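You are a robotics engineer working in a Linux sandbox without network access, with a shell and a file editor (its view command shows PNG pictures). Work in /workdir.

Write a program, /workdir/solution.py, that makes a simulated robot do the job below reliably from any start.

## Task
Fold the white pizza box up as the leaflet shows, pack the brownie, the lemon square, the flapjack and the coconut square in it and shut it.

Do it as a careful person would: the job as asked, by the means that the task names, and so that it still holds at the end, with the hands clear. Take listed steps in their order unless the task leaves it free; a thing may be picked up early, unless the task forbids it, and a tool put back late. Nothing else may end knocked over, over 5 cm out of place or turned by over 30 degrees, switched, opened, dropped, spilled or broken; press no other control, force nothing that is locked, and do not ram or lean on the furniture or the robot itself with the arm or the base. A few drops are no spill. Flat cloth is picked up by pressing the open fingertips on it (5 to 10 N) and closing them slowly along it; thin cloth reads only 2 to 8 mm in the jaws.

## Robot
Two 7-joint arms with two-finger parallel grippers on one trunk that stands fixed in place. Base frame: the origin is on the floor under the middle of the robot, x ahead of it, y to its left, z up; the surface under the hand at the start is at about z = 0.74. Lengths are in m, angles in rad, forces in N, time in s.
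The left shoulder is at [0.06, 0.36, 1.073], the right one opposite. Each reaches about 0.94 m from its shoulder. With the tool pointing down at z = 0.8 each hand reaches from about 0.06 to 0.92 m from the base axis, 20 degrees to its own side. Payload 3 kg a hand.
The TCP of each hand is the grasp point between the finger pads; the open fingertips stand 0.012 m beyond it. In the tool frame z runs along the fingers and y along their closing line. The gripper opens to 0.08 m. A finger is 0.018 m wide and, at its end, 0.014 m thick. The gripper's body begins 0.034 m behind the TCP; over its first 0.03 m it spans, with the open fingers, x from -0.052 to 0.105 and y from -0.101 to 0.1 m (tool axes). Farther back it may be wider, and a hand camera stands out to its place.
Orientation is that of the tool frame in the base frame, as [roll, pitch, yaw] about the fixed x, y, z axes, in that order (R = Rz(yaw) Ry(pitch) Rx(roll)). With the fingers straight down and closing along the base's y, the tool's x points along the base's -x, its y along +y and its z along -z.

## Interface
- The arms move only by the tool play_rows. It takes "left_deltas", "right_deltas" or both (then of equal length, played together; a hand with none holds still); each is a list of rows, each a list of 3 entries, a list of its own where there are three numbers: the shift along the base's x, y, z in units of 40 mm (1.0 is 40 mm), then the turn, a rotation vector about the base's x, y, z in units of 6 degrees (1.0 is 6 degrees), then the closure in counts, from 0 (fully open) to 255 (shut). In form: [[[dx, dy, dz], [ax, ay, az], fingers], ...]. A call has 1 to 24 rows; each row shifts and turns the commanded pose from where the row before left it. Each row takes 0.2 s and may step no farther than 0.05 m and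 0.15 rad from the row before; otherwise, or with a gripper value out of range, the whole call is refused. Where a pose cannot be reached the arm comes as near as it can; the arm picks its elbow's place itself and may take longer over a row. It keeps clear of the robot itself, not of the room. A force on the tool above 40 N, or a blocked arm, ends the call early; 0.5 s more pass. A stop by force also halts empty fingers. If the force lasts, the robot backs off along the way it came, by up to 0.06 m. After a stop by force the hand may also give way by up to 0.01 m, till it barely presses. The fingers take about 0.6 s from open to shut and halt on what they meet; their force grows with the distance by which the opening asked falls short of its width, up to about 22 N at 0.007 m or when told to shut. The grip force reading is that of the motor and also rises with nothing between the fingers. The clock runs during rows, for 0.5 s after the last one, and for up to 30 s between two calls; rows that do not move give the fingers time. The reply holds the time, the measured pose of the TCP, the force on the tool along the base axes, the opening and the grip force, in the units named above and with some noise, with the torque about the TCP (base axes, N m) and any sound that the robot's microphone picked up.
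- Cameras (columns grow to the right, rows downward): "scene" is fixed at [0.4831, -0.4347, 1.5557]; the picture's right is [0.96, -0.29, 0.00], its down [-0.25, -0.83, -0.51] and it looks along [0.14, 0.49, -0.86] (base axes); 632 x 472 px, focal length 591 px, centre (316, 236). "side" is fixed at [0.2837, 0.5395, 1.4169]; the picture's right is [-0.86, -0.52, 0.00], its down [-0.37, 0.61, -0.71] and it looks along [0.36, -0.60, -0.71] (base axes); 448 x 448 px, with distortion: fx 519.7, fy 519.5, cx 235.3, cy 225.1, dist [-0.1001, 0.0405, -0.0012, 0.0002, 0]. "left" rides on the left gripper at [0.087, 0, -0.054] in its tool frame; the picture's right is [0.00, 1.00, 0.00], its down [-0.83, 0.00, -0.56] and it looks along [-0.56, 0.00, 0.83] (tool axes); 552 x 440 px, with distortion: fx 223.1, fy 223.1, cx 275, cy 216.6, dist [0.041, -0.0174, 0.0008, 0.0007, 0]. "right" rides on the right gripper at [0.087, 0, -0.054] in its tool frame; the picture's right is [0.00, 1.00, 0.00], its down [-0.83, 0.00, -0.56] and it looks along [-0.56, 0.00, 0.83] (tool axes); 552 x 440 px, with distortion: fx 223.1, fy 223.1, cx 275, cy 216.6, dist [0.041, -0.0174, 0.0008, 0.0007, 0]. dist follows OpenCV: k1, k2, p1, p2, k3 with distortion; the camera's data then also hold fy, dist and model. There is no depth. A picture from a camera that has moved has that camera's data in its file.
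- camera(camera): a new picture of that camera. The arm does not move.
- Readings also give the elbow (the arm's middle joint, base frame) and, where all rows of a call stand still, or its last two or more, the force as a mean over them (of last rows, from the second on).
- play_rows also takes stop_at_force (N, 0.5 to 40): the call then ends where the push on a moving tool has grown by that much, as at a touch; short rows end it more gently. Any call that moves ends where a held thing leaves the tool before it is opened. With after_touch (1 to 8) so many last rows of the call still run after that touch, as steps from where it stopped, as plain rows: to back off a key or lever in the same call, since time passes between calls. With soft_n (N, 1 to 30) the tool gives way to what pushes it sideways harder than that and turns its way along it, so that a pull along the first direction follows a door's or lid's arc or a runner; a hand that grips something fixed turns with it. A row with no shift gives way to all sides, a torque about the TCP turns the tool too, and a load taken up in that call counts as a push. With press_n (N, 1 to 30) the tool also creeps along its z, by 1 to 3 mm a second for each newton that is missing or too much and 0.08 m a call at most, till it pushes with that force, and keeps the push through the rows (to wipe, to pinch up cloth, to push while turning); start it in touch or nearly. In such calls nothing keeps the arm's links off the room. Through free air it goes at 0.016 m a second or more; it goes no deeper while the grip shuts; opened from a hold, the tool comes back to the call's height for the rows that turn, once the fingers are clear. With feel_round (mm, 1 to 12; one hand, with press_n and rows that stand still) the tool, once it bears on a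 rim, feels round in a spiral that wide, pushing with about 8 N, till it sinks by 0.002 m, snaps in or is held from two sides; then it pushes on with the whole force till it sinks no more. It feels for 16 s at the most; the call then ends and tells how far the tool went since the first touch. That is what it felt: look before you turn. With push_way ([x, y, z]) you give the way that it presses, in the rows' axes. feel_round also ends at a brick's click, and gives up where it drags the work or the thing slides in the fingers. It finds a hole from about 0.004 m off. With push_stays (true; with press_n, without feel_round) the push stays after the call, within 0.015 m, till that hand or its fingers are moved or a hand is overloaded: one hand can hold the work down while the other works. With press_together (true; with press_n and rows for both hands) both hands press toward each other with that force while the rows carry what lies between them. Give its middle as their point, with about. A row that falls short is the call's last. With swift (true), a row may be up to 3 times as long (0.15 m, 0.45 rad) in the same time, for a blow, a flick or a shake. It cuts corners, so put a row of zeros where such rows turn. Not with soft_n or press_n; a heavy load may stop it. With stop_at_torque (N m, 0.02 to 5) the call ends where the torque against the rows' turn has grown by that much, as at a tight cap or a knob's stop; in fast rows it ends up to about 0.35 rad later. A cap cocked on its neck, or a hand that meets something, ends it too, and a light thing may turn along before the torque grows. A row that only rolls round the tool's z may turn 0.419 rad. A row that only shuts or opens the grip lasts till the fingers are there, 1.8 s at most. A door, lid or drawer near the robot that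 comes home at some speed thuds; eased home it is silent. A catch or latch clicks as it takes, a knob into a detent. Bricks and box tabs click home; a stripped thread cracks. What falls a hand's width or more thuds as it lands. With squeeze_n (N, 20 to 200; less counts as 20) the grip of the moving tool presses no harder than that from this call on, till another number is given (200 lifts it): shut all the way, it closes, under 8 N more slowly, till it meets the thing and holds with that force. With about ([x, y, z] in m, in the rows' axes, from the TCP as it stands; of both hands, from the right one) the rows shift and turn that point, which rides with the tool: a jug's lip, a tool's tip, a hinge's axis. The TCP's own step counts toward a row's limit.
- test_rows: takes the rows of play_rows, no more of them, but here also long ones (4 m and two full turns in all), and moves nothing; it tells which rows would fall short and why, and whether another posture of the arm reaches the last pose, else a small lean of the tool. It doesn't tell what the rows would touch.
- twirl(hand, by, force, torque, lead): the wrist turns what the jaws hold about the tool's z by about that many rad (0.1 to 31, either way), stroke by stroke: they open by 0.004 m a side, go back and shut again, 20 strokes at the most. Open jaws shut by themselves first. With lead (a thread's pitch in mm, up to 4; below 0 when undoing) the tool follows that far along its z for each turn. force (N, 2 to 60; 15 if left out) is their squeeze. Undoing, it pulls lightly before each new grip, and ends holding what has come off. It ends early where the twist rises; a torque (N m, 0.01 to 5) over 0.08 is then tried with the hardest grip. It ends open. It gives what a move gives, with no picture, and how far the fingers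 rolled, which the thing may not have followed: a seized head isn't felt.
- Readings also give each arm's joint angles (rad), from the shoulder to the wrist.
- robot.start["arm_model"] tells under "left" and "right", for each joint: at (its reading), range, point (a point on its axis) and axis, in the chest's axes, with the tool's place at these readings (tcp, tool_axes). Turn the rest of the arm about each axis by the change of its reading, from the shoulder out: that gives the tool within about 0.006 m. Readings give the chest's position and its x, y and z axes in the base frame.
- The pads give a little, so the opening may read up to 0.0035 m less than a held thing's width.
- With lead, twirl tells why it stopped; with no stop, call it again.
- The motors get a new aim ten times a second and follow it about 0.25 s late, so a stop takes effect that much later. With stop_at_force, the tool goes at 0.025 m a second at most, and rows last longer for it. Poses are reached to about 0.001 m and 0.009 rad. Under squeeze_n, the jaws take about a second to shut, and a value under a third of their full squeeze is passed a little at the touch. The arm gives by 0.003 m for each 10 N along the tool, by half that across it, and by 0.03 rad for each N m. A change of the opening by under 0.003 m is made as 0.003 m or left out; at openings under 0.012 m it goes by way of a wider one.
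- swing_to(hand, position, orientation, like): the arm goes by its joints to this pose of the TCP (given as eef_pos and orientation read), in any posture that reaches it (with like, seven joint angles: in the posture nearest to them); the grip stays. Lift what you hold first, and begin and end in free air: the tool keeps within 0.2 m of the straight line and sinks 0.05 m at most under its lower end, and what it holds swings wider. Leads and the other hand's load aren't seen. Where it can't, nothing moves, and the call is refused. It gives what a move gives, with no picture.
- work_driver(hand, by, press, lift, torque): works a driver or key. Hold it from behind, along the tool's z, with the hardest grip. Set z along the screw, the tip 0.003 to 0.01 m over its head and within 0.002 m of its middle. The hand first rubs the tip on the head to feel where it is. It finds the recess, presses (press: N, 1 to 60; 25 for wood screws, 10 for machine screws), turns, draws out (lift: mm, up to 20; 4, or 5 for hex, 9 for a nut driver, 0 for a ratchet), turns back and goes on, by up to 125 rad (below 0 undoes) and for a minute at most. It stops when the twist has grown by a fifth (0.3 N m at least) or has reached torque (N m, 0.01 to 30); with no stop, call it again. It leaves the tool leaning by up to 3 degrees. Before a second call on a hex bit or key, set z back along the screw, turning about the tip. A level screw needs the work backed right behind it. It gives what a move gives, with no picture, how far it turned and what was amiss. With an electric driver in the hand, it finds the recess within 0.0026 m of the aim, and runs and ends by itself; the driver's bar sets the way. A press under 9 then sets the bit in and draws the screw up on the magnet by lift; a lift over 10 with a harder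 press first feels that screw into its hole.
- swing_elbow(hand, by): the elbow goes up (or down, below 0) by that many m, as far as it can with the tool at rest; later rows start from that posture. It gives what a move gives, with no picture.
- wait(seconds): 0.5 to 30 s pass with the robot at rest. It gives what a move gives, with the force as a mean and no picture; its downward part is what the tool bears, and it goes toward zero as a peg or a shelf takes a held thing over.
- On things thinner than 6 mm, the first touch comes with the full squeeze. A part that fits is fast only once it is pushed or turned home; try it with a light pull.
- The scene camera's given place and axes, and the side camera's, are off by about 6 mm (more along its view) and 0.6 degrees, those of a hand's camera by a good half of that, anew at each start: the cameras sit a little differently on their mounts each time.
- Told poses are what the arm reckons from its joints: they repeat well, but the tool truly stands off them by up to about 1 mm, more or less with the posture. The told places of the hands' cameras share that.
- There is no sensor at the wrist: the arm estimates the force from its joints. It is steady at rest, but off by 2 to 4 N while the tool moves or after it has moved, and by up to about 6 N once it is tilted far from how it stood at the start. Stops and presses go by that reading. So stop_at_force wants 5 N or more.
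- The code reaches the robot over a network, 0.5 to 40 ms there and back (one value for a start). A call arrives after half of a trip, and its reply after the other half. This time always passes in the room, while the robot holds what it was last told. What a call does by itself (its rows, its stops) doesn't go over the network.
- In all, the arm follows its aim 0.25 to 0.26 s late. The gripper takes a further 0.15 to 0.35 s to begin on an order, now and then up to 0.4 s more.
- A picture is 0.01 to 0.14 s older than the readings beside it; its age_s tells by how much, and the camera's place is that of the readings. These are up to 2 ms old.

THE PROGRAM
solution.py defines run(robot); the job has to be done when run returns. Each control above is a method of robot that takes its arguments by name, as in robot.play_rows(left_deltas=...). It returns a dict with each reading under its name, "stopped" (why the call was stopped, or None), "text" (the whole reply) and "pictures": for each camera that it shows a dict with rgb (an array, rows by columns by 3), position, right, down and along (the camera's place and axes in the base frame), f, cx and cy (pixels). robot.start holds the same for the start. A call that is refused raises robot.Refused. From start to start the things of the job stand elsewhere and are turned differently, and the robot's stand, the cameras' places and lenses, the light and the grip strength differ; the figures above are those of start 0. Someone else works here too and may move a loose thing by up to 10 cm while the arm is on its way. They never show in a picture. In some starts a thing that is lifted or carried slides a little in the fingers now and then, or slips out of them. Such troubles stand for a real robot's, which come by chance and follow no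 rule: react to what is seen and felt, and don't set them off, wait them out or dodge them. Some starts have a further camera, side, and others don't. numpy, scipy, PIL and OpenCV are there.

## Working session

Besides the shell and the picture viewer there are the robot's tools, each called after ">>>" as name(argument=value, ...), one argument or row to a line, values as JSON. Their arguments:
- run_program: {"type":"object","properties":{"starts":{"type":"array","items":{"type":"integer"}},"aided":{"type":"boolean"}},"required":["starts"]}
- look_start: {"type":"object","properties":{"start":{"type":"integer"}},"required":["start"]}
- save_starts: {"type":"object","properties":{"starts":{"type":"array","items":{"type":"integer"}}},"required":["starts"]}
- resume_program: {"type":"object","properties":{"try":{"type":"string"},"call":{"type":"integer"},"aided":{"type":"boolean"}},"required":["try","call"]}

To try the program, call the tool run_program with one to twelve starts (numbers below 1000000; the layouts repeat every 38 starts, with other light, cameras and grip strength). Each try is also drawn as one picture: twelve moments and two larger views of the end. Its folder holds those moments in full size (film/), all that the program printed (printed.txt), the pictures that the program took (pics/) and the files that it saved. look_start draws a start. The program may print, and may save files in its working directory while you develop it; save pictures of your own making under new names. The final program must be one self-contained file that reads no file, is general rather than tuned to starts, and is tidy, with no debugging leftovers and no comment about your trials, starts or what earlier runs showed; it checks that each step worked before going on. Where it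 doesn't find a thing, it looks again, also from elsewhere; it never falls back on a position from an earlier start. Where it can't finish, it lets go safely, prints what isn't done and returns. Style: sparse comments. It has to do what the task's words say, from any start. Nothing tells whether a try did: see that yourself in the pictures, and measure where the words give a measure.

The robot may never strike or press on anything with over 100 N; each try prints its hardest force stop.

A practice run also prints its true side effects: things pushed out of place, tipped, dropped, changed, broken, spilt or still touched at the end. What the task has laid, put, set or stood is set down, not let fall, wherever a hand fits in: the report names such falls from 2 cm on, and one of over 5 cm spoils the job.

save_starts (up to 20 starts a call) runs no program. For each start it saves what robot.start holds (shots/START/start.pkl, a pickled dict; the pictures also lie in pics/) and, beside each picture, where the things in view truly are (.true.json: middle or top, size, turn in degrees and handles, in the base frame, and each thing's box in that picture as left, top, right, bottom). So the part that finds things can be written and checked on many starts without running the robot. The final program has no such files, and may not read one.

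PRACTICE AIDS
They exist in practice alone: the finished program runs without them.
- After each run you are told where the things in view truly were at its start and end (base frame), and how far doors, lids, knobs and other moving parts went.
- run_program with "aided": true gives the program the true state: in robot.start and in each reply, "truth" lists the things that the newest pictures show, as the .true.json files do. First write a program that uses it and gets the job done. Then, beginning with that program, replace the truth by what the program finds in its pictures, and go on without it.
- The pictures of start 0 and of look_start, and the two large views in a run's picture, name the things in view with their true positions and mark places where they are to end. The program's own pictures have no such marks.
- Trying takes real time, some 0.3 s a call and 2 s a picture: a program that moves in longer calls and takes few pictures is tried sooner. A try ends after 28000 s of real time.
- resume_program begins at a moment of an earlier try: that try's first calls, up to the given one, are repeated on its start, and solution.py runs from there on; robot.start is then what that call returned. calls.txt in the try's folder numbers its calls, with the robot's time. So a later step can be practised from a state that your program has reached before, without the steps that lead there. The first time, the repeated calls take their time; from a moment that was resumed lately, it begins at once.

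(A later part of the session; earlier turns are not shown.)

View /workdir/runs/091_start204/film.png

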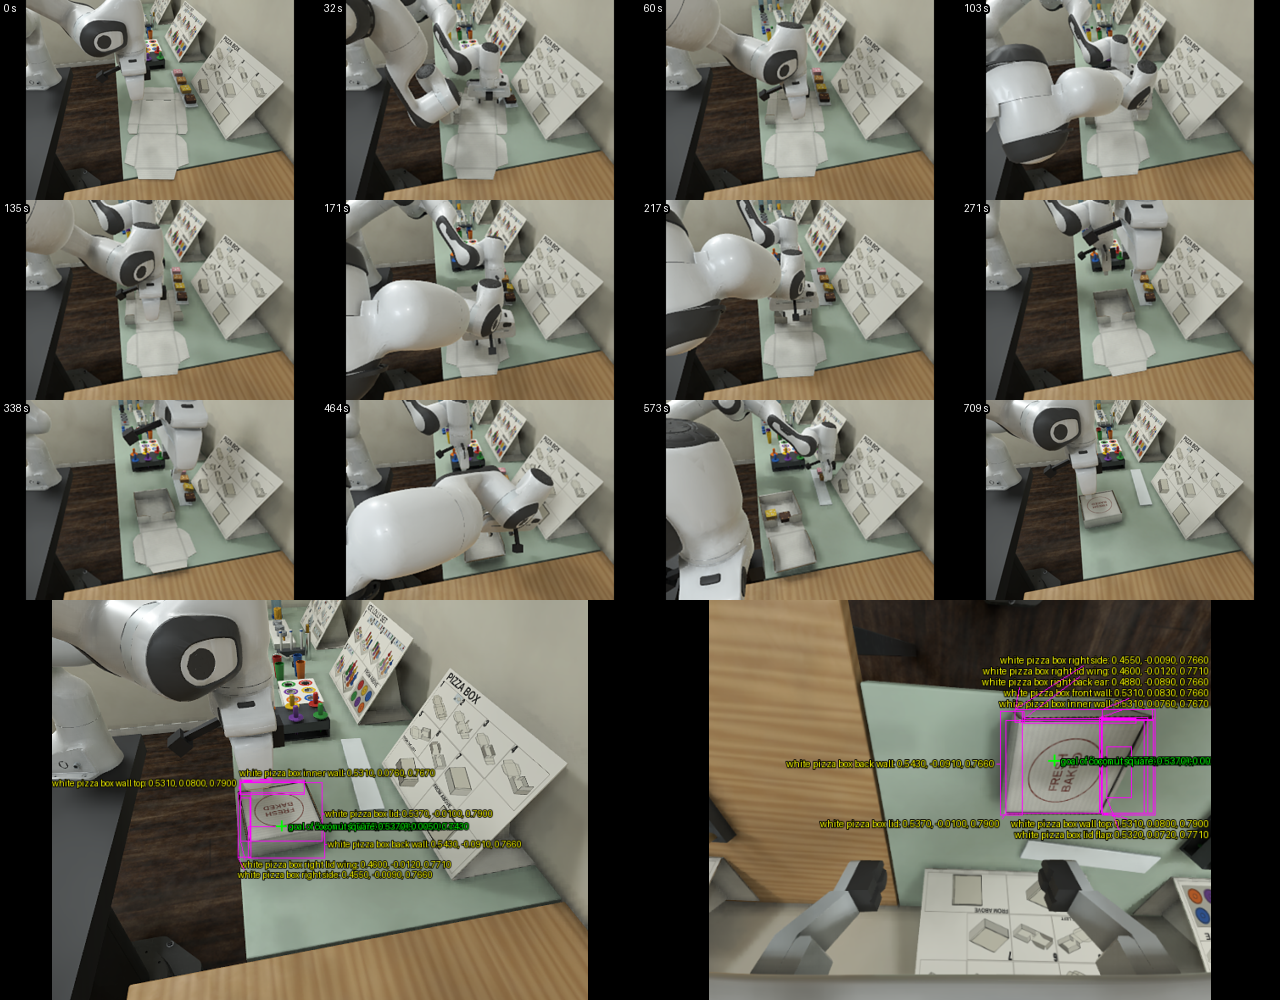

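>>> run_program(
  starts=[212,213,214,215,216,217,218,219,220,221,222,223],
)

```text
start 212: the program ran to its end; ended at 701 s after 454 calls; force stops 1, the hardest at 40 N; side effects: none; picture: runs/092_start212/film.png
truly, at the start (base frame, m): white pizza box middle [0.662, 0.075, 0.741], turned 180.0 degrees; brownie middle [0.848, 0.146, 0.759], turned -93.0 degrees; white pizza box inside top [0.662, 0.074, 0.743], turned 180.0 degrees; lemon square middle [0.847, 0.064, 0.759], turned -89.0 degrees; flapjack middle [0.845, -0.018, 0.759], turned -94.0 degrees; coconut square middle [0.844, -0.1, 0.759], turned -90.0 degrees; white pizza box right lid wing middle [0.565, -0.143, 0.741], turned to 0.0 degrees (shut 90.0, open 0.0); white pizza box lid middle [0.661, -0.141, 0.741], turned to 0.0 degrees (shut 90.0, open 0.0); white pizza box lid flap middle [0.66, -0.242, 0.741], turned to 0.0 degrees (shut 90.0, open 0.0); white pizza box right front ear middle [0.557, 0.188, 0.741], turned to -0.0 degrees (shut 90.0, open 0.0); blue lolly stick middle [0.613, 0.377, 0.797], turned -90.0 degrees; white pizza box right back ear middle [0.556, -0.034, 0.741], turned to 0.0 degrees (shut 90.0, open 0.0); white pizza box right side middle [0.557, 0.076, 0.741], turned to 0.0 degrees (shut 90.0, open 0.0); white pizza box back wall middle [0.661, -0.035, 0.741], turned to -0.0 degrees (shut 90.0, open 0.0); white pizza box left lid wing middle [0.756, -0.145, 0.741], turned to 0.0 degrees (shut 90.0, open 0.0); white pizza box front wall middle [0.663, 0.186, 0.741], turned to -0.0 degrees (shut 90.0, open 0.0)
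truly, at the end (base frame, m): white pizza box middle [0.566, 0.045, 0.741], turned 180.0 degrees; white pizza box inside top [0.566, 0.043, 0.743], turned 180.0 degrees; lemon square middle [0.524, 0.028, 0.754], turned -90.0 degrees; flapjack middle [0.55, 0.086, 0.754], turned 0.0 degrees; coconut square middle [0.608, 0.067, 0.754], turned -90.0 degrees; white pizza box wall top middle [0.566, 0.128, 0.79], turned to 79.6 degrees (shut 90.0, open 0.0); white pizza box right front ear middle [0.513, 0.128, 0.766], turned to 89.6 degrees (shut 90.0, open 0.0); white pizza box lid flap middle [0.566, 0.12, 0.773], turned to 88.3 degrees (shut 90.0, open 0.0); white pizza box inner wall middle [0.566, 0.124, 0.767], turned to 99.4 degrees (shut 90.0, open 0.0); white pizza box front wall middle [0.566, 0.131, 0.766], turned to 89.5 degrees (shut 90.0, open 0.0); white pizza box lid middle [0.566, 0.038, 0.791], turned to 91.2 degrees (shut 90.0, open 0.0); white pizza box right back ear middle [0.511, -0.038, 0.766], turned to 91.3 degrees (shut 90.0, open 0.0); white pizza box right lid wing middle [0.488, 0.041, 0.773], turned to 88.9 degrees (shut 90.0, open 0.0); white pizza box back wall middle [0.566, -0.043, 0.766], turned to 87.7 degrees (shut 90.0, open 0.0); white pizza box right side middle [0.484, 0.045, 0.766], turned to 89.0 degrees (shut 90.0, open 0.0); white pizza box left front ear middle [0.619, 0.128, 0.766], turned to 89.6 degrees (shut 90.0, open 0.0)
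truly, parts that move: white pizza box right lid wing turns from 90 (shut) to 0 (open) degrees: 0 at the start, -0.1 to 172 on the way, 88.9 at the end; white pizza box lid turns from 90 (shut) to 0 (open) degrees: 0 at the start, -17.1 to 91.2 on the way, 91.2 at the end; white pizza box lid flap turns from 90 (shut) to 0 (open) degrees: 0 at the start, -0.1 to 111.2 on the way, 88.3 at the end; white pizza box right front ear turns from 90 (shut) to 0 (open) degrees: -0 at the start, -0 to 161.7 on the way, 89.6 at the end; white pizza box right back ear turns from 90 (shut) to 0 (open) degrees: 0 at the start, 0 to 166.9 on the way, 91.3 at the end; white pizza box right side turns from 90 (shut) to 0 (open) degrees: 0 at the start, -0.3 to 92 on the way, 89 at the end; white pizza box back wall turns from 90 (shut) to 0 (open) degrees: -0 at the start, -17.7 to 90.6 on the way, 87.7 at the end; white pizza box left lid wing turns from 90 (shut) to 0 (open) degrees: 0 at the start, -0.1 to 171.2 on the way, 94.5 at the end

start 213: the program ran to its end; ended at 629 s after 382 calls; force stops 0; side effects: none; picture: runs/092_start213/film.png
truly, at the start (base frame, m): white pizza box middle [0.576, 0.027, 0.741], turned 159.0 degrees; brownie middle [0.788, 0.161, 0.759], turned -93.0 degrees; white pizza box inside top [0.576, 0.025, 0.743], turned 159.0 degrees; lemon square middle [0.787, 0.079, 0.759], turned -89.0 degrees; flapjack middle [0.785, -0.003, 0.759], turned -94.0 degrees; coconut square middle [0.783, -0.085, 0.759], turned -91.0 degrees; blue lolly stick middle [0.563, 0.377, 0.797], turned -90.0 degrees; white pizza box lid middle [0.497, -0.174, 0.741], turned to -0.0 degrees (shut 90.0, open 0.0); white pizza box back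 wall middle [0.536, -0.076, 0.741], turned to -0.0 degrees (shut 90.0, open 0.0); white pizza box left lid wing middle [0.585, -0.212, 0.741], turned to 0.0 degrees (shut 90.0, open 0.0); white pizza box left back ear middle [0.634, -0.114, 0.741], turned to 0.0 degrees (shut 90.0, open 0.0); purple lolly stick middle [0.638, 0.377, 0.797], turned -90.0 degrees; white pizza box right lid wing middle [0.407, -0.142, 0.741], turned to 0.0 degrees (shut 90.0, open 0.0); orange lolly stick middle [0.563, 0.453, 0.797], turned -90.0 degrees; white pizza box lid flap middle [0.46, -0.268, 0.741], turned to 0.0 degrees (shut 90.0, open 0.0); white pizza box right back ear middle [0.438, -0.037, 0.741], turned to 0.0 degrees (shut 90.0, open 0.0)
truly, at the end (base frame, m): white pizza box middle [0.525, -0.008, 0.741], turned -176.0 degrees; brownie middle [0.544, -0.057, 0.754], turned -176.0 degrees; white pizza box inside top [0.525, -0.01, 0.743], turned -176.0 degrees; lemon square middle [0.483, -0.028, 0.754], turned -86.0 degrees; flapjack middle [0.505, 0.033, 0.754], turned 4.0 degrees; coconut square middle [0.565, 0.018, 0.754], turned -86.0 degrees; white pizza box wall top middle [0.519, 0.075, 0.79], turned to 78.3 degrees (shut 90.0, open 0.0); white pizza box right front ear middle [0.467, 0.072, 0.766], turned to 89.6 degrees (shut 90.0, open 0.0); white pizza box lid flap middle [0.52, 0.067, 0.772], turned to 88.5 degrees (shut 90.0, open 0.0); white pizza box inner wall middle [0.52, 0.072, 0.767], turned to 100.6 degrees (shut 90.0, open 0.0); white pizza box front wall middle [0.519, 0.079, 0.766], turned to 89.5 degrees (shut 90.0, open 0.0); white pizza box lid middle [0.526, -0.014, 0.791], turned to 91.2 degrees (shut 90.0, open 0.0); white pizza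 box right back ear middle [0.476, -0.094, 0.766], turned to 90.9 degrees (shut 90.0, open 0.0); white pizza box back wall middle [0.531, -0.095, 0.766], turned to 88.1 degrees (shut 90.0, open 0.0); white pizza box right lid wing middle [0.448, -0.016, 0.772], turned to 89.3 degrees (shut 90.0, open 0.0); white pizza box right side middle [0.444, -0.014, 0.766], turned to 89.0 degrees (shut 90.0, open 0.0)
truly, parts that move: white pizza box lid turns from 90 (shut) to 0 (open) degrees: -0 at the start, -20.7 to 91.2 on the way, 91.2 at the end; white pizza box back wall turns from 90 (shut) to 0 (open) degrees: -0 at the start, -14.6 to 90.7 on the way, 88.1 at the end; white pizza box left lid wing turns from 90 (shut) to 0 (open) degrees: 0 at the start, -0.4 to 169.9 on the way, 93.8 at the end; white pizza box left back ear turns from 90 (shut) to 0 (open) degrees: 0 at the start, 0 to 164 on the way, 90.3 at the end; white pizza box right lid wing turns from 90 (shut) to 0 (open) degrees: 0 at the start, -0.1 to 172 on the way, 89.3 at the end; white pizza box lid flap turns from 90 (shut) to 0 (open) degrees: 0 at the start, -0.1 to 110.8 on the way, 88.5 at the end; white pizza box right back ear turns from 90 (shut) to 0 (open) degrees: 0 at the start, 0 to 164.7 on the way, 90.9 at the end; white pizza box inner wall turns from 90 (shut) to 0 (open) degrees: 0 at the start, 0 to 137.5 on the way, 100.6 at the end

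start 214: the program ran to its end; ended at 680 s after 417 calls; force stops 0; side effects: none; picture: runs/092_start214/film.png
truly, at the start (base frame, m): white pizza box middle [0.593, -0.075, 0.741], turned 170.0 degrees; brownie middle [0.786, 0.011, 0.759], turned -90.0 degrees; white pizza box inside top [0.593, -0.077, 0.743], turned 170.0 degrees; lemon square middle [0.789, -0.071, 0.759], turned -86.0 degrees; flapjack middle [0.791, -0.153, 0.759], turned -92.0 degrees; coconut square middle [0.793, -0.235, 0.759], turned -88.0 degrees; blue lolly stick middle [0.563, 0.227, 0.797], turned -90.0 degrees; purple lolly stick middle [0.638, 0.227, 0.797], turned -90.0 degrees; white pizza box right front ear middle [0.508, 0.053, 0.741], turned to -0.0 degrees (shut 90.0, open 0.0); orange lolly stick middle [0.563, 0.303, 0.797], turned -90.0 degrees; white pizza box lid flap middle [0.54, -0.388, 0.741], turned to 0.0 degrees (shut 90.0, open 0.0); white pizza box inner wall middle [0.621, 0.087, 0.741], turned to 0.0 degrees (shut 90.0, open 0.0); white pizza box wall top middle [0.616, 0.061, 0.741], turned to -0.0 degrees (shut 90.0, open 0.0); white pizza box front wall middle [0.612, 0.034, 0.741], turned to -0.0 degrees (shut 90.0, open 0.0); white pizza box lid middle [0.557, -0.289, 0.741], turned to 0.0 degrees (shut 90.0, open 0.0); white pizza box left lid wing middle [0.651, -0.308, 0.741], turned to 0.0 degrees (shut 90.0, open 0.0)
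truly, at the end (base frame, m): white pizza box middle [0.522, -0.091, 0.741], turned 180.0 degrees; brownie middle [0.535, -0.14, 0.754], turned 180.0 degrees; white pizza box inside top [0.522, -0.093, 0.743], turned 180.0 degrees; lemon square middle [0.478, -0.107, 0.754], turned -90.0 degrees; flapjack middle [0.503, -0.049, 0.754], turned 0.0 degrees; white pizza box wall top middle [0.522, -0.008, 0.79], turned to 83.5 degrees (shut 90.0, open 0.0); white pizza box right front ear middle [0.469, -0.008, 0.766], turned to 89.6 degrees (shut 90.0, open 0.0); white pizza box lid flap middle [0.522, -0.015, 0.77], turned to 88.6 degrees (shut 90.0, open 0.0); white pizza box inner wall middle [0.522, -0.011, 0.767], turned to 95.6 degrees (shut 90.0, open 0.0); white pizza box front wall middle [0.522, -0.004, 0.766], turned to 89.4 degrees (shut 90.0, open 0.0); white pizza box lid middle [0.522, -0.097, 0.789], turned to 91.3 degrees (shut 90.0, open 0.0); white pizza box right back ear middle [0.467, -0.173, 0.766], turned to 91.9 degrees (shut 90.0, open 0.0); white pizza box back wall middle [0.521, -0.178, 0.766], turned to 88.8 degrees (shut 90.0, open 0.0); white pizza box right lid wing middle [0.444, -0.094, 0.771], turned to 89.0 degrees (shut 90.0, open 0.0); white pizza box right side middle [0.44, -0.091, 0.766], turned to 89.1 degrees (shut 90.0, open 0.0); white pizza box left front ear middle [0.574, -0.008, 0.766], turned to 89.6 degrees (shut 90.0, open 0.0)
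truly, parts that move: white pizza box right front ear turns from 90 (shut) to 0 (open) degrees: -0 at the start, -0 to 161.4 on the way, 89.6 at the end; white pizza box lid flap turns from 90 (shut) to 0 (open) degrees: 0 at the start, 0 to 112.6 on the way, 88.6 at the end; white pizza box inner wall turns from 90 (shut) to 0 (open) degrees: 0 at the start, 0 to 109 on the way, 95.6 at the end; white pizza box wall top turns from 90 (shut) to 0 (open) degrees: -0 at the start, -0 to 84.2 on the way, 83.5 at the end; white pizza box front wall turns from 90 (shut) to 0 (open) degrees: -0 at the start, -0.1 to 90.2 on the way, 89.4 at the end; white pizza box lid turns from 90 (shut) to 0 (open) degrees: 0 at the start, -21.1 to 91.3 on the way, 91.3 at the end; white pizza box left lid wing turns from 90 (shut) to 0 (open) degrees: 0 at the start, -0.4 to 170.4 on the way, 93.9 at the end; white pizza box back wall turns from 90 (shut) to 0 (open) degrees: -0 at the start, -12.2 to 90.7 on the way, 88.8 at the end

start 215: the program ran to its end; ended at 673 s after 403 calls; force stops 0; side effects: none; picture: runs/092_start215/film.png
truly, at the start (base frame, m): white pizza box middle [0.617, -0.068, 0.742], turned -167.0 degrees; brownie middle [0.788, 0.06, 0.759], turned -83.0 degrees; white pizza box inside top [0.617, -0.069, 0.743], turned -167.0 degrees; lemon square middle [0.8, -0.021, 0.759], turned -79.0 degrees; flapjack middle [0.813, -0.102, 0.759], turned -84.0 degrees; coconut square middle [0.825, -0.183, 0.759], turned -81.0 degrees; blue lolly stick middle [0.613, 0.227, 0.797], turned -90.0 degrees; white pizza box right back ear middle [0.538, -0.198, 0.742], turned to -0.0 degrees (shut 90.0, open 0.0); orange lolly stick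 middle [0.613, 0.303, 0.797], turned -90.0 degrees; purple lolly stick middle [0.688, 0.227, 0.797], turned -90.0 degrees; white pizza box right lid wing middle [0.571, -0.303, 0.741], turned to 0.0 degrees (shut 90.0, open 0.0); yellow lolly stick middle [0.688, 0.303, 0.797], turned -90.0 degrees; white pizza box right side middle [0.513, -0.091, 0.742], turned to -0.0 degrees (shut 90.0, open 0.0); green lolly stick middle [0.763, 0.227, 0.797], turned -90.0 degrees; stick holder middle [0.688, 0.265, 0.769], turned -90.0 degrees; white pizza box back wall middle [0.641, -0.176, 0.742], turned to -0.1 degrees (shut 90.0, open 0.0)
truly, at the end (base frame, m): white pizza box middle [0.565, -0.156, 0.741], turned -172.0 degrees; brownie middle [0.587, -0.204, 0.754], turned -172.0 degrees; white pizza box inside top [0.565, -0.157, 0.743], turned -172.0 degrees; lemon square middle [0.526, -0.179, 0.754], turned -82.0 degrees; flapjack middle [0.544, -0.118, 0.754], turned 8.0 degrees; coconut square middle [0.604, -0.13, 0.754], turned -82.0 degrees; white pizza box wall top middle [0.553, -0.073, 0.79], turned to 79.4 degrees (shut 90.0, open 0.0); white pizza box right front ear middle [0.501, -0.08, 0.766], turned to 89.6 degrees (shut 90.0, open 0.0); white pizza box lid flap middle [0.554, -0.081, 0.771], turned to 88.1 degrees (shut 90.0, open 0.0); white pizza box inner wall middle [0.554, -0.077, 0.767], turned to 99.6 degrees (shut 90.0, open 0.0); white pizza box front wall middle [0.553, -0.07, 0.766], turned to 89.5 degrees (shut 90.0, open 0.0); white pizza box lid middle [0.566, -0.162, 0.79], turned to 91.5 degrees (shut 90.0, open 0.0); white pizza box right back ear middle [0.522, -0.245, 0.766], turned to 91.8 degrees (shut 90.0, open 0.0); white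 pizza box back wall middle [0.577, -0.242, 0.766], turned to 87.9 degrees (shut 90.0, open 0.0); white pizza box right lid wing middle [0.489, -0.17, 0.772], turned to 90.1 degrees (shut 90.0, open 0.0); white pizza box right side middle [0.484, -0.167, 0.766], turned to 89.0 degrees (shut 90.0, open 0.0)
truly, parts that move: white pizza box right back ear turns from 90 (shut) to 0 (open) degrees: -0 at the start, -0 to 166.4 on the way, 91.8 at the end; white pizza box right lid wing turns from 90 (shut) to 0 (open) degrees: 0 at the start, -0.1 to 172 on the way, 90.1 at the end; white pizza box right side turns from 90 (shut) to 0 (open) degrees: -0 at the start, -0.4 to 92 on the way, 89 at the end; white pizza box back wall turns from 90 (shut) to 0 (open) degrees: -0.1 at the start, -14 to 90.7 on the way, 87.9 at the end; white pizza box lid turns from 90 (shut) to 0 (open) degrees: 0.1 at the start, -17.4 to 91.5 on the way, 91.5 at the end; white pizza box front wall turns from 90 (shut) to 0 (open) degrees: 0 at the start, -0.1 to 90.5 on the way, 89.5 at the end; white pizza box wall top turns from 90 (shut) to 0 (open) degrees: 0 at the start, 0 to 88.8 on the way, 79.4 at the end; white pizza box inner wall turns from 90 (shut) to 0 (open) degrees: 0 at the start, 0 to 108.2 on the way, 99.6 at the end

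start 216: the program ran to its end; ended at 679 s after 412 calls; force stops 0; side effects: none; picture: runs/092_start216/film.png
truly, at the start (base frame, m): white pizza box middle [0.586, -0.096, 0.741], turned 172.0 degrees; brownie middle [0.795, 0.097, 0.759], turned -94.0 degrees; white pizza box inside top [0.586, -0.098, 0.743], turned 172.0 degrees; lemon square middle [0.791, 0.015, 0.759], turned -90.0 degrees; flapjack middle [0.787, -0.066, 0.759], turned -96.0 degrees; coconut square middle [0.783, -0.148, 0.759], turned -92.0 degrees; purple lolly stick middle [0.638, 0.277, 0.797], turned -90.0 degrees; blue lolly stick middle [0.563, 0.277, 0.797], turned -90.0 degrees; green lolly stick middle [0.713, 0.277, 0.797], turned -90.0 degrees; yellow lolly stick middle [0.638, 0.353, 0.797], turned -90.0 degrees; stick holder middle [0.638, 0.315, 0.769], turned -90.0 degrees; orange lolly stick middle [0.563, 0.353, 0.797], turned -90.0 degrees; white pizza box lid middle [0.555, -0.311, 0.741], turned to 0.0 degrees (shut 90.0, open 0.0); white pizza box left lid wing middle [0.65, -0.327, 0.741], turned to 0.0 degrees (shut 90.0, open 0.0); red lolly stick middle [0.713, 0.353, 0.797], turned -90.0 degrees; white pizza box inner wall middle [0.609, 0.067, 0.741], turned to 0.0 degrees (shut 90.0, open 0.0)
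truly, at the end (base frame, m): white pizza box middle [0.529, -0.044, 0.741], turned -177.0 degrees; brownie middle [0.547, -0.094, 0.754], turned -176.0 degrees; white pizza box inside top [0.529, -0.045, 0.743], turned -177.0 degrees; lemon square middle [0.489, -0.064, 0.754], turned -87.0 degrees; flapjack middle [0.51, -0.005, 0.754], turned 3.0 degrees; coconut square middle [0.57, -0.022, 0.754], turned -87.0 degrees; white pizza box wall top middle [0.524, 0.04, 0.79], turned to 79.0 degrees (shut 90.0, open 0.0); white pizza box right front ear middle [0.472, 0.037, 0.766], turned to 89.6 degrees (shut 90.0, open 0.0); white pizza box lid flap middle [0.525, 0.032, 0.772], turned to 88.1 degrees (shut 90.0, open 0.0); white pizza box inner wall middle [0.524, 0.036, 0.767], turned to 100.0 degrees (shut 90.0, open 0.0); white pizza box front wall middle [0.524, 0.043, 0.766], turned to 89.5 degrees (shut 90.0, open 0.0); white pizza box lid middle [0.529, -0.05, 0.79], turned to 91.5 degrees (shut 90.0, open 0.0); white pizza box right back ear middle [0.479, -0.129, 0.766], turned to 91.4 degrees (shut 90.0, open 0.0); white pizza box right lid wing middle [0.452, -0.051, 0.772], turned to 90.0 degrees (shut 90.0, open 0.0); white pizza box back wall middle [0.534, -0.131, 0.766], turned to 87.8 degrees (shut 90.0, open 0.0); white pizza box right side middle [0.447, -0.048, 0.766], turned to 89.0 degrees (shut 90.0, open 0.0)
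truly, parts that move: white pizza box lid turns from 90 (shut) to 0 (open) degrees: 0 at the start, -18.3 to 91.5 on the way, 91.5 at the end; white pizza box left lid wing turns from 90 (shut) to 0 (open) degrees: 0 at the start, -0.3 to 166.9 on the way, 92.1 at the end; white pizza box inner wall turns from 90 (shut) to 0 (open) degrees: 0 at the start, 0 to 136.2 on the way, 100 at the end; white pizza box back wall turns from 90 (shut) to 0 (open) degrees: -0 at the start, -13.4 to 90.7 on the way, 87.8 at the end; white pizza box front wall turns from 90 (shut) to 0 (open) degrees: -0 at the start, -0.2 to 90.6 on the way, 89.5 at the end; white pizza box wall top turns from 90 (shut) to 0 (open) degrees: -0 at the start, -0 to 81.6 on the way, 79 at the end; white pizza box right lid wing turns from 90 (shut) to 0 (open) degrees: 0 at the start, -0.1 to 172 on the way, 90 at the end; white pizza box lid flap turns from 90 (shut) to 0 (open) degrees: 0 at the start, -0.1 to 109.5 on the way, 88.1 at the end

start 217: the program ran to its end; ended at 664 s after 402 calls; force stops 0; side effects: none; picture: runs/092_start217/film.png
truly, at the start (base frame, m): white pizza box middle [0.604, -0.005, 0.741], turned 168.0 degrees; brownie middle [0.794, 0.126, 0.759], turned -93.0 degrees; white pizza box inside top [0.604, -0.007, 0.743], turned 168.0 degrees; lemon square middle [0.791, 0.044, 0.759], turned -90.0 degrees; flapjack middle [0.789, -0.038, 0.759], turned -95.0 degrees; coconut square middle [0.787, -0.12, 0.759], turned -91.0 degrees; blue lolly stick middle [0.563, 0.327, 0.797], turned -90.0 degrees; purple lolly stick middle [0.638, 0.327, 0.797], turned -90.0 degrees; orange lolly stick middle [0.563, 0.403, 0.797], turned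 -90.0 degrees; white pizza box lid flap middle [0.54, -0.316, 0.741], turned to 0.0 degrees (shut 90.0, open 0.0); yellow lolly stick middle [0.638, 0.403, 0.797], turned -90.0 degrees; white pizza box left lid wing middle [0.653, -0.24, 0.741], turned to 0.0 degrees (shut 90.0, open 0.0); white pizza box right front ear middle [0.523, 0.126, 0.741], turned to -0.0 degrees (shut 90.0, open 0.0); green lolly stick middle [0.713, 0.327, 0.797], turned -90.0 degrees; white pizza box lid middle [0.56, -0.217, 0.741], turned to 0.0 degrees (shut 90.0, open 0.0); stick holder middle [0.638, 0.365, 0.769], turned -90.0 degrees
truly, at the end (base frame, m): white pizza box middle [0.535, 0.005, 0.741], turned 179.0 degrees; brownie middle [0.549, -0.044, 0.754], turned 179.0 degrees; lemon square middle [0.492, -0.014, 0.754], turned -90.0 degrees; flapjack middle [0.521, 0.047, 0.754], turned -1.0 degrees; coconut square middle [0.578, 0.028, 0.754], turned -91.0 degrees; white pizza box wall top middle [0.536, 0.088, 0.79], turned to 78.1 degrees (shut 90.0, open 0.0); white pizza box right front ear middle [0.484, 0.089, 0.766], turned to 89.6 degrees (shut 90.0, open 0.0); white pizza box lid flap middle [0.536, 0.08, 0.772], turned to 89.0 degrees (shut 90.0, open 0.0); white pizza box inner wall middle [0.536, 0.084, 0.767], turned to 100.9 degrees (shut 90.0, open 0.0); white pizza box front wall middle [0.536, 0.091, 0.766], turned to 89.5 degrees (shut 90.0, open 0.0); white pizza box lid middle [0.535, -0.002, 0.79], turned to 90.8 degrees (shut 90.0, open 0.0); white pizza box right back ear middle [0.48, -0.078, 0.766], turned to 91.1 degrees (shut 90.0, open 0.0); white pizza box right lid wing middle [0.458, 0.003, 0.772], turned to 90.0 degrees (shut 90.0, open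 0.0); white pizza box back wall middle [0.535, -0.083, 0.766], turned to 88.6 degrees (shut 90.0, open 0.0); white pizza box right side middle [0.454, 0.005, 0.766], turned to 89.0 degrees (shut 90.0, open 0.0); white pizza box left front ear middle [0.589, 0.087, 0.766], turned to 89.6 degrees (shut 90.0, open 0.0)
truly, parts that move: white pizza box lid flap turns from 90 (shut) to 0 (open) degrees: 0 at the start, -0.1 to 109.9 on the way, 89 at the end; white pizza box left lid wing turns from 90 (shut) to 0 (open) degrees: 0 at the start, -0.1 to 170.2 on the way, 93.9 at the end; white pizza box right front ear turns from 90 (shut) to 0 (open) degrees: -0 at the start, -0 to 161.7 on the way, 89.6 at the end; white pizza box lid turns from 90 (shut) to 0 (open) degrees: 0 at the start, -13.8 to 90.8 on the way, 90.8 at the end; white pizza box front wall turns from 90 (shut) to 0 (open) degrees: -0 at the start, -0.2 to 90.7 on the way, 89.5 at the end; white pizza box wall top turns from 90 (shut) to 0 (open) degrees: -0 at the start, -0 to 80.7 on the way, 78.1 at the end; white pizza box inner wall turns from 90 (shut) to 0 (open) degrees: 0 at the start, 0 to 135.9 on the way, 100.9 at the end; white pizza box right lid wing turns from 90 (shut) to 0 (open) degrees: 0 at the start, -0.1 to 172 on the way, 90 at the end

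start 218: the program ran to its end; ended at 689 s after 419 calls; force stops 0; side effects: none; picture: runs/092_start218/film.png
truly, at the start (base frame, m): white pizza box middle [0.6, -0.016, 0.742], turned -6.0 degrees; brownie middle [0.791, 0.114, 0.759], turned -93.0 degrees; white pizza box inside top [0.601, -0.015, 0.743], turned -6.0 degrees; lemon square middle [0.789, 0.032, 0.759], turned -89.0 degrees; flapjack middle [0.787, -0.05, 0.759], turned -95.0 degrees; coconut square middle [0.785, -0.132, 0.759], turned -91.0 degrees; purple lolly stick middle [0.638, 0.327, 0.797], turned -90.0 degrees; green lolly stick middle [0.713, 0.327, 0.797], turned -90.0 degrees; blue lolly stick middle [0.563, 0.327, 0.797], turned -90.0 degrees; white pizza box lid middle [0.625, 0.199, 0.744], turned to 1.1 degrees (shut 90.0, open 0.0); yellow lolly stick middle [0.638, 0.403, 0.797], turned -90.0 degrees; white pizza box inner wall middle [0.582, -0.18, 0.742], turned to 0.1 degrees (shut 90.0, open 0.0); white pizza box right lid wing middle [0.72, 0.191, 0.745], turned to -0.0 degrees (shut 90.0, open 0.0); red lolly stick middle [0.713, 0.403, 0.797], turned -90.0 degrees; stick holder middle [0.638, 0.365, 0.769], turned -90.0 degrees; white pizza box lid flap middle [0.636, 0.299, 0.748], turned to 0.0 degrees (shut 90.0, open 0.0)
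truly, at the end (base frame, m): white pizza box middle [0.511, -0.211, 0.741], turned 0.0 degrees; brownie middle [0.525, -0.161, 0.754], turned 180.0 degrees; white pizza box inside top [0.511, -0.21, 0.743], turned 0.0 degrees; lemon square middle [0.471, -0.193, 0.754], turned -90.0 degrees; flapjack middle [0.493, -0.256, 0.754], turned 0.0 degrees; coconut square middle [0.551, -0.232, 0.754], turned -90.0 degrees; white pizza box wall top middle [0.511, -0.295, 0.79], turned to 78.2 degrees (shut 90.0, open 0.0); white pizza box left front ear middle [0.458, -0.295, 0.766], turned to 89.6 degrees (shut 90.0, open 0.0); white pizza box lid flap middle [0.511, -0.287, 0.773], turned to 88.4 degrees (shut 90.0, open 0.0); white pizza box inner wall middle [0.511, -0.291, 0.767], turned to 100.8 degrees (shut 90.0, open 0.0); white pizza box front wall middle [0.511, -0.298, 0.766], turned to 89.5 degrees (shut 90.0, open 0.0); white pizza box lid middle [0.511, -0.205, 0.791], turned to 91.2 degrees (shut 90.0, open 0.0); white pizza box left back ear middle [0.456, -0.128, 0.766], turned to 89.7 degrees (shut 90.0, open 0.0); white pizza box left lid wing middle [0.434, -0.208, 0.772], turned to 89.8 degrees (shut 90.0, open 0.0); white pizza box back wall middle [0.511, -0.124, 0.766], turned to 87.8 degrees (shut 90.0, open 0.0); white pizza box left side middle [0.429, -0.211, 0.766], turned to 89.0 degrees (shut 90.0, open 0.0)
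truly, parts that move: white pizza box lid turns from 90 (shut) to 0 (open) degrees: 1.1 at the start, -22.5 to 91.2 on the way, 91.2 at the end; white pizza box inner wall turns from 90 (shut) to 0 (open) degrees: 0.1 at the start, 0.1 to 138.5 on the way, 100.8 at the end; white pizza box right lid wing turns from 90 (shut) to 0 (open) degrees: -0 at the start, -0.5 to 166.3 on the way, 91.9 at the end; white pizza box lid flap turns from 90 (shut) to 0 (open) degrees: 0 at the start, -0.1 to 109.1 on the way, 88.4 at the end; white pizza box left lid wing turns from 90 (shut) to 0 (open) degrees: -0 at the start, -0 to 172 on the way, 89.8 at the end; white pizza box front wall turns from 90 (shut) to 0 (open) degrees: 0.3 at the start, -0.1 to 90.7 on the way, 89.5 at the end; white pizza box wall top turns from 90 (shut) to 0 (open) degrees: 0.1 at the start, 0.1 to 80.8 on the way, 78.2 at the end; white pizza box back wall turns from 90 (shut) to 0 (open) degrees: 0.6 at the start, -11.9 to 90.6 on the way, 87.8 at the end

start 219: the program ran to its end; ended at 637 s after 401 calls; force stops 0; side effects: none; picture: runs/092_start219/film.png
truly, at the start (base frame, m): white pizza box middle [0.607, 0.028, 0.741], turned 179.0 degrees; brownie middle [0.798, 0.125, 0.759], turned -93.0 degrees; white pizza box inside top [0.607, 0.026, 0.743], turned 179.0 degrees; lemon square middle [0.795, 0.043, 0.759], turned -90.0 degrees; flapjack middle [0.793, -0.039, 0.759], turned -95.0 degrees; coconut square middle [0.79, -0.121, 0.759], turned -91.0 degrees; purple lolly stick middle [0.638, 0.377, 0.797], turned -90.0 degrees; blue lolly stick middle [0.563, 0.377, 0.797], turned -90.0 degrees; green lolly stick middle [0.713, 0.377,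 0.797], turned -90.0 degrees; white pizza box inner wall middle [0.61, 0.193, 0.741], turned to 0.0 degrees (shut 90.0, open 0.0); white pizza box wall top middle [0.609, 0.166, 0.741], turned to -0.0 degrees (shut 90.0, open 0.0); yellow lolly stick middle [0.638, 0.453, 0.797], turned -90.0 degrees; stick holder middle [0.638, 0.415, 0.769], turned -90.0 degrees; white pizza box lid middle [0.602, -0.189, 0.741], turned to 0.0 degrees (shut 90.0, open 0.0); white pizza box right lid wing middle [0.507, -0.19, 0.741], turned to 0.0 degrees (shut 90.0, open 0.0); white pizza box front wall middle [0.609, 0.138, 0.741], turned to -0.0 degrees (shut 90.0, open 0.0)
truly, at the end (base frame, m): white pizza box middle [0.534, 0.036, 0.741], turned -180.0 degrees; brownie middle [0.548, -0.013, 0.754], turned -180.0 degrees; white pizza box inside top [0.534, 0.034, 0.743], turned -180.0 degrees; lemon square middle [0.493, 0.018, 0.754], turned -90.0 degrees; flapjack middle [0.516, 0.076, 0.754], turned 0.0 degrees; coconut square middle [0.575, 0.061, 0.754], turned -90.0 degrees; white pizza box wall top middle [0.533, 0.119, 0.79], turned to 78.7 degrees (shut 90.0, open 0.0); white pizza box right front ear middle [0.48, 0.119, 0.766], turned to 89.6 degrees (shut 90.0, open 0.0); white pizza box lid flap middle [0.533, 0.112, 0.772], turned to 89.6 degrees (shut 90.0, open 0.0); white pizza box inner wall middle [0.533, 0.115, 0.767], turned to 100.3 degrees (shut 90.0, open 0.0); white pizza box front wall middle [0.533, 0.123, 0.766], turned to 89.5 degrees (shut 90.0, open 0.0); white pizza box lid middle [0.534, 0.03, 0.791], turned to 90.2 degrees (shut 90.0, open 0.0); white pizza box right back ear middle [0.479, -0.047, 0.766], turned to 91.4 degrees (shut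 90.0, open 0.0); white pizza box right lid wing middle [0.456, 0.033, 0.772], turned to 89.5 degrees (shut 90.0, open 0.0); white pizza box back wall middle [0.534, -0.051, 0.766], turned to 88.9 degrees (shut 90.0, open 0.0); white pizza box right side middle [0.452, 0.035, 0.766], turned to 89.0 degrees (shut 90.0, open 0.0)
truly, parts that move: white pizza box inner wall turns from 90 (shut) to 0 (open) degrees: 0 at the start, 0 to 136.5 on the way, 100.3 at the end; white pizza box wall top turns from 90 (shut) to 0 (open) degrees: -0 at the start, -0 to 81.1 on the way, 78.7 at the end; white pizza box lid turns from 90 (shut) to 0 (open) degrees: 0 at the start, -18 to 90.2 on the way, 90.2 at the end; white pizza box right lid wing turns from 90 (shut) to 0 (open) degrees: 0 at the start, -0.1 to 172 on the way, 89.5 at the end; white pizza box front wall turns from 90 (shut) to 0 (open) degrees: -0 at the start, -0.1 to 90.6 on the way, 89.5 at the end; white pizza box lid flap turns from 90 (shut) to 0 (open) degrees: 0 at the start, -0.1 to 110.1 on the way, 89.6 at the end; white pizza box left lid wing turns from 90 (shut) to 0 (open) degrees: 0 at the start, -0.3 to 171.5 on the way, 94.5 at the end; white pizza box back wall turns from 90 (shut) to 0 (open) degrees: -0 at the start, -13.6 to 90.7 on the way, 88.9 at the end

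start 220: the program ran to its end; ended at 628 s after 381 calls; force stops 1, the hardest at 40 N; side effects: none; picture: runs/092_start220/film.png
truly, at the start (base frame, m): white pizza box middle [0.598, -0.03, 0.741], turned -173.0 degrees; brownie middle [0.784, 0.118, 0.759], turned -92.0 degrees; white pizza box inside top [0.599, -0.032, 0.743], turned -173.0 degrees; lemon square middle [0.784, 0.036, 0.759], turned -88.0 degrees; flapjack middle [0.784, -0.046, 0.759], turned -93.0 degrees; coconut square middle [0.784, -0.128, 0.759], turned -90.0 degrees; blue lolly stick middle [0.563, 0.327, 0.797], turned -90.0 degrees; purple lolly stick middle [0.638, 0.327, 0.797], turned -90.0 degrees; orange lolly stick middle [0.563, 0.403, 0.797], turned -90.0 degrees; yellow lolly stick middle [0.638, 0.403, 0.797], turned -90.0 degrees; green lolly stick middle [0.713, 0.327, 0.797], turned -90.0 degrees; stick holder middle [0.638, 0.365, 0.769], turned -90.0 degrees; white pizza box inner wall middle [0.577, 0.134, 0.741], turned to 0.0 degrees (shut 90.0, open 0.0); red lolly stick middle [0.713, 0.403, 0.797], turned -90.0 degrees; white pizza box wall top middle [0.58, 0.107, 0.741], turned to -0.0 degrees (shut 90.0, open 0.0); white pizza box front wall middle [0.584, 0.08, 0.741], turned to -0.0 degrees (shut 90.0, open 0.0)
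truly, at the end (base frame, m): white pizza box middle [0.528, -0.018, 0.741], turned -179.0 degrees; brownie middle [0.544, -0.065, 0.754], turned -180.0 degrees; white pizza box inside top [0.528, -0.02, 0.743], turned -179.0 degrees; lemon square middle [0.486, -0.035, 0.754], turned -89.0 degrees; flapjack middle [0.51, 0.022, 0.754], turned 1.0 degrees; coconut square middle [0.568, 0.007, 0.754], turned -90.0 degrees; white pizza box wall top middle [0.527, 0.065, 0.79], turned to 77.8 degrees (shut 90.0, open 0.0); white pizza box right front ear middle [0.474, 0.064, 0.766], turned to 89.6 degrees (shut 90.0, open 0.0); white pizza box lid flap middle [0.527, 0.057, 0.77], turned to 88.6 degrees (shut 90.0, open 0.0); white pizza box inner wall middle [0.527, 0.061, 0.767], turned to 101.2 degrees (shut 90.0, open 0.0); white pizza box front wall middle [0.527, 0.068, 0.766], turned to 89.5 degrees (shut 90.0, open 0.0); white pizza box lid middle [0.528, -0.024, 0.79], turned to 91.3 degrees (shut 90.0, open 0.0); white pizza box right back ear middle [0.474, -0.101, 0.766], turned to 92.4 degrees (shut 90.0, open 0.0); white pizza box back wall middle [0.529, -0.105, 0.766], turned to 88.6 degrees (shut 90.0, open 0.0); white pizza box right lid wing middle [0.451, -0.022, 0.771], turned to 89.1 degrees (shut 90.0, open 0.0); white pizza box right side middle [0.446, -0.019, 0.766], turned to 89.1 degrees (shut 90.0, open 0.0)
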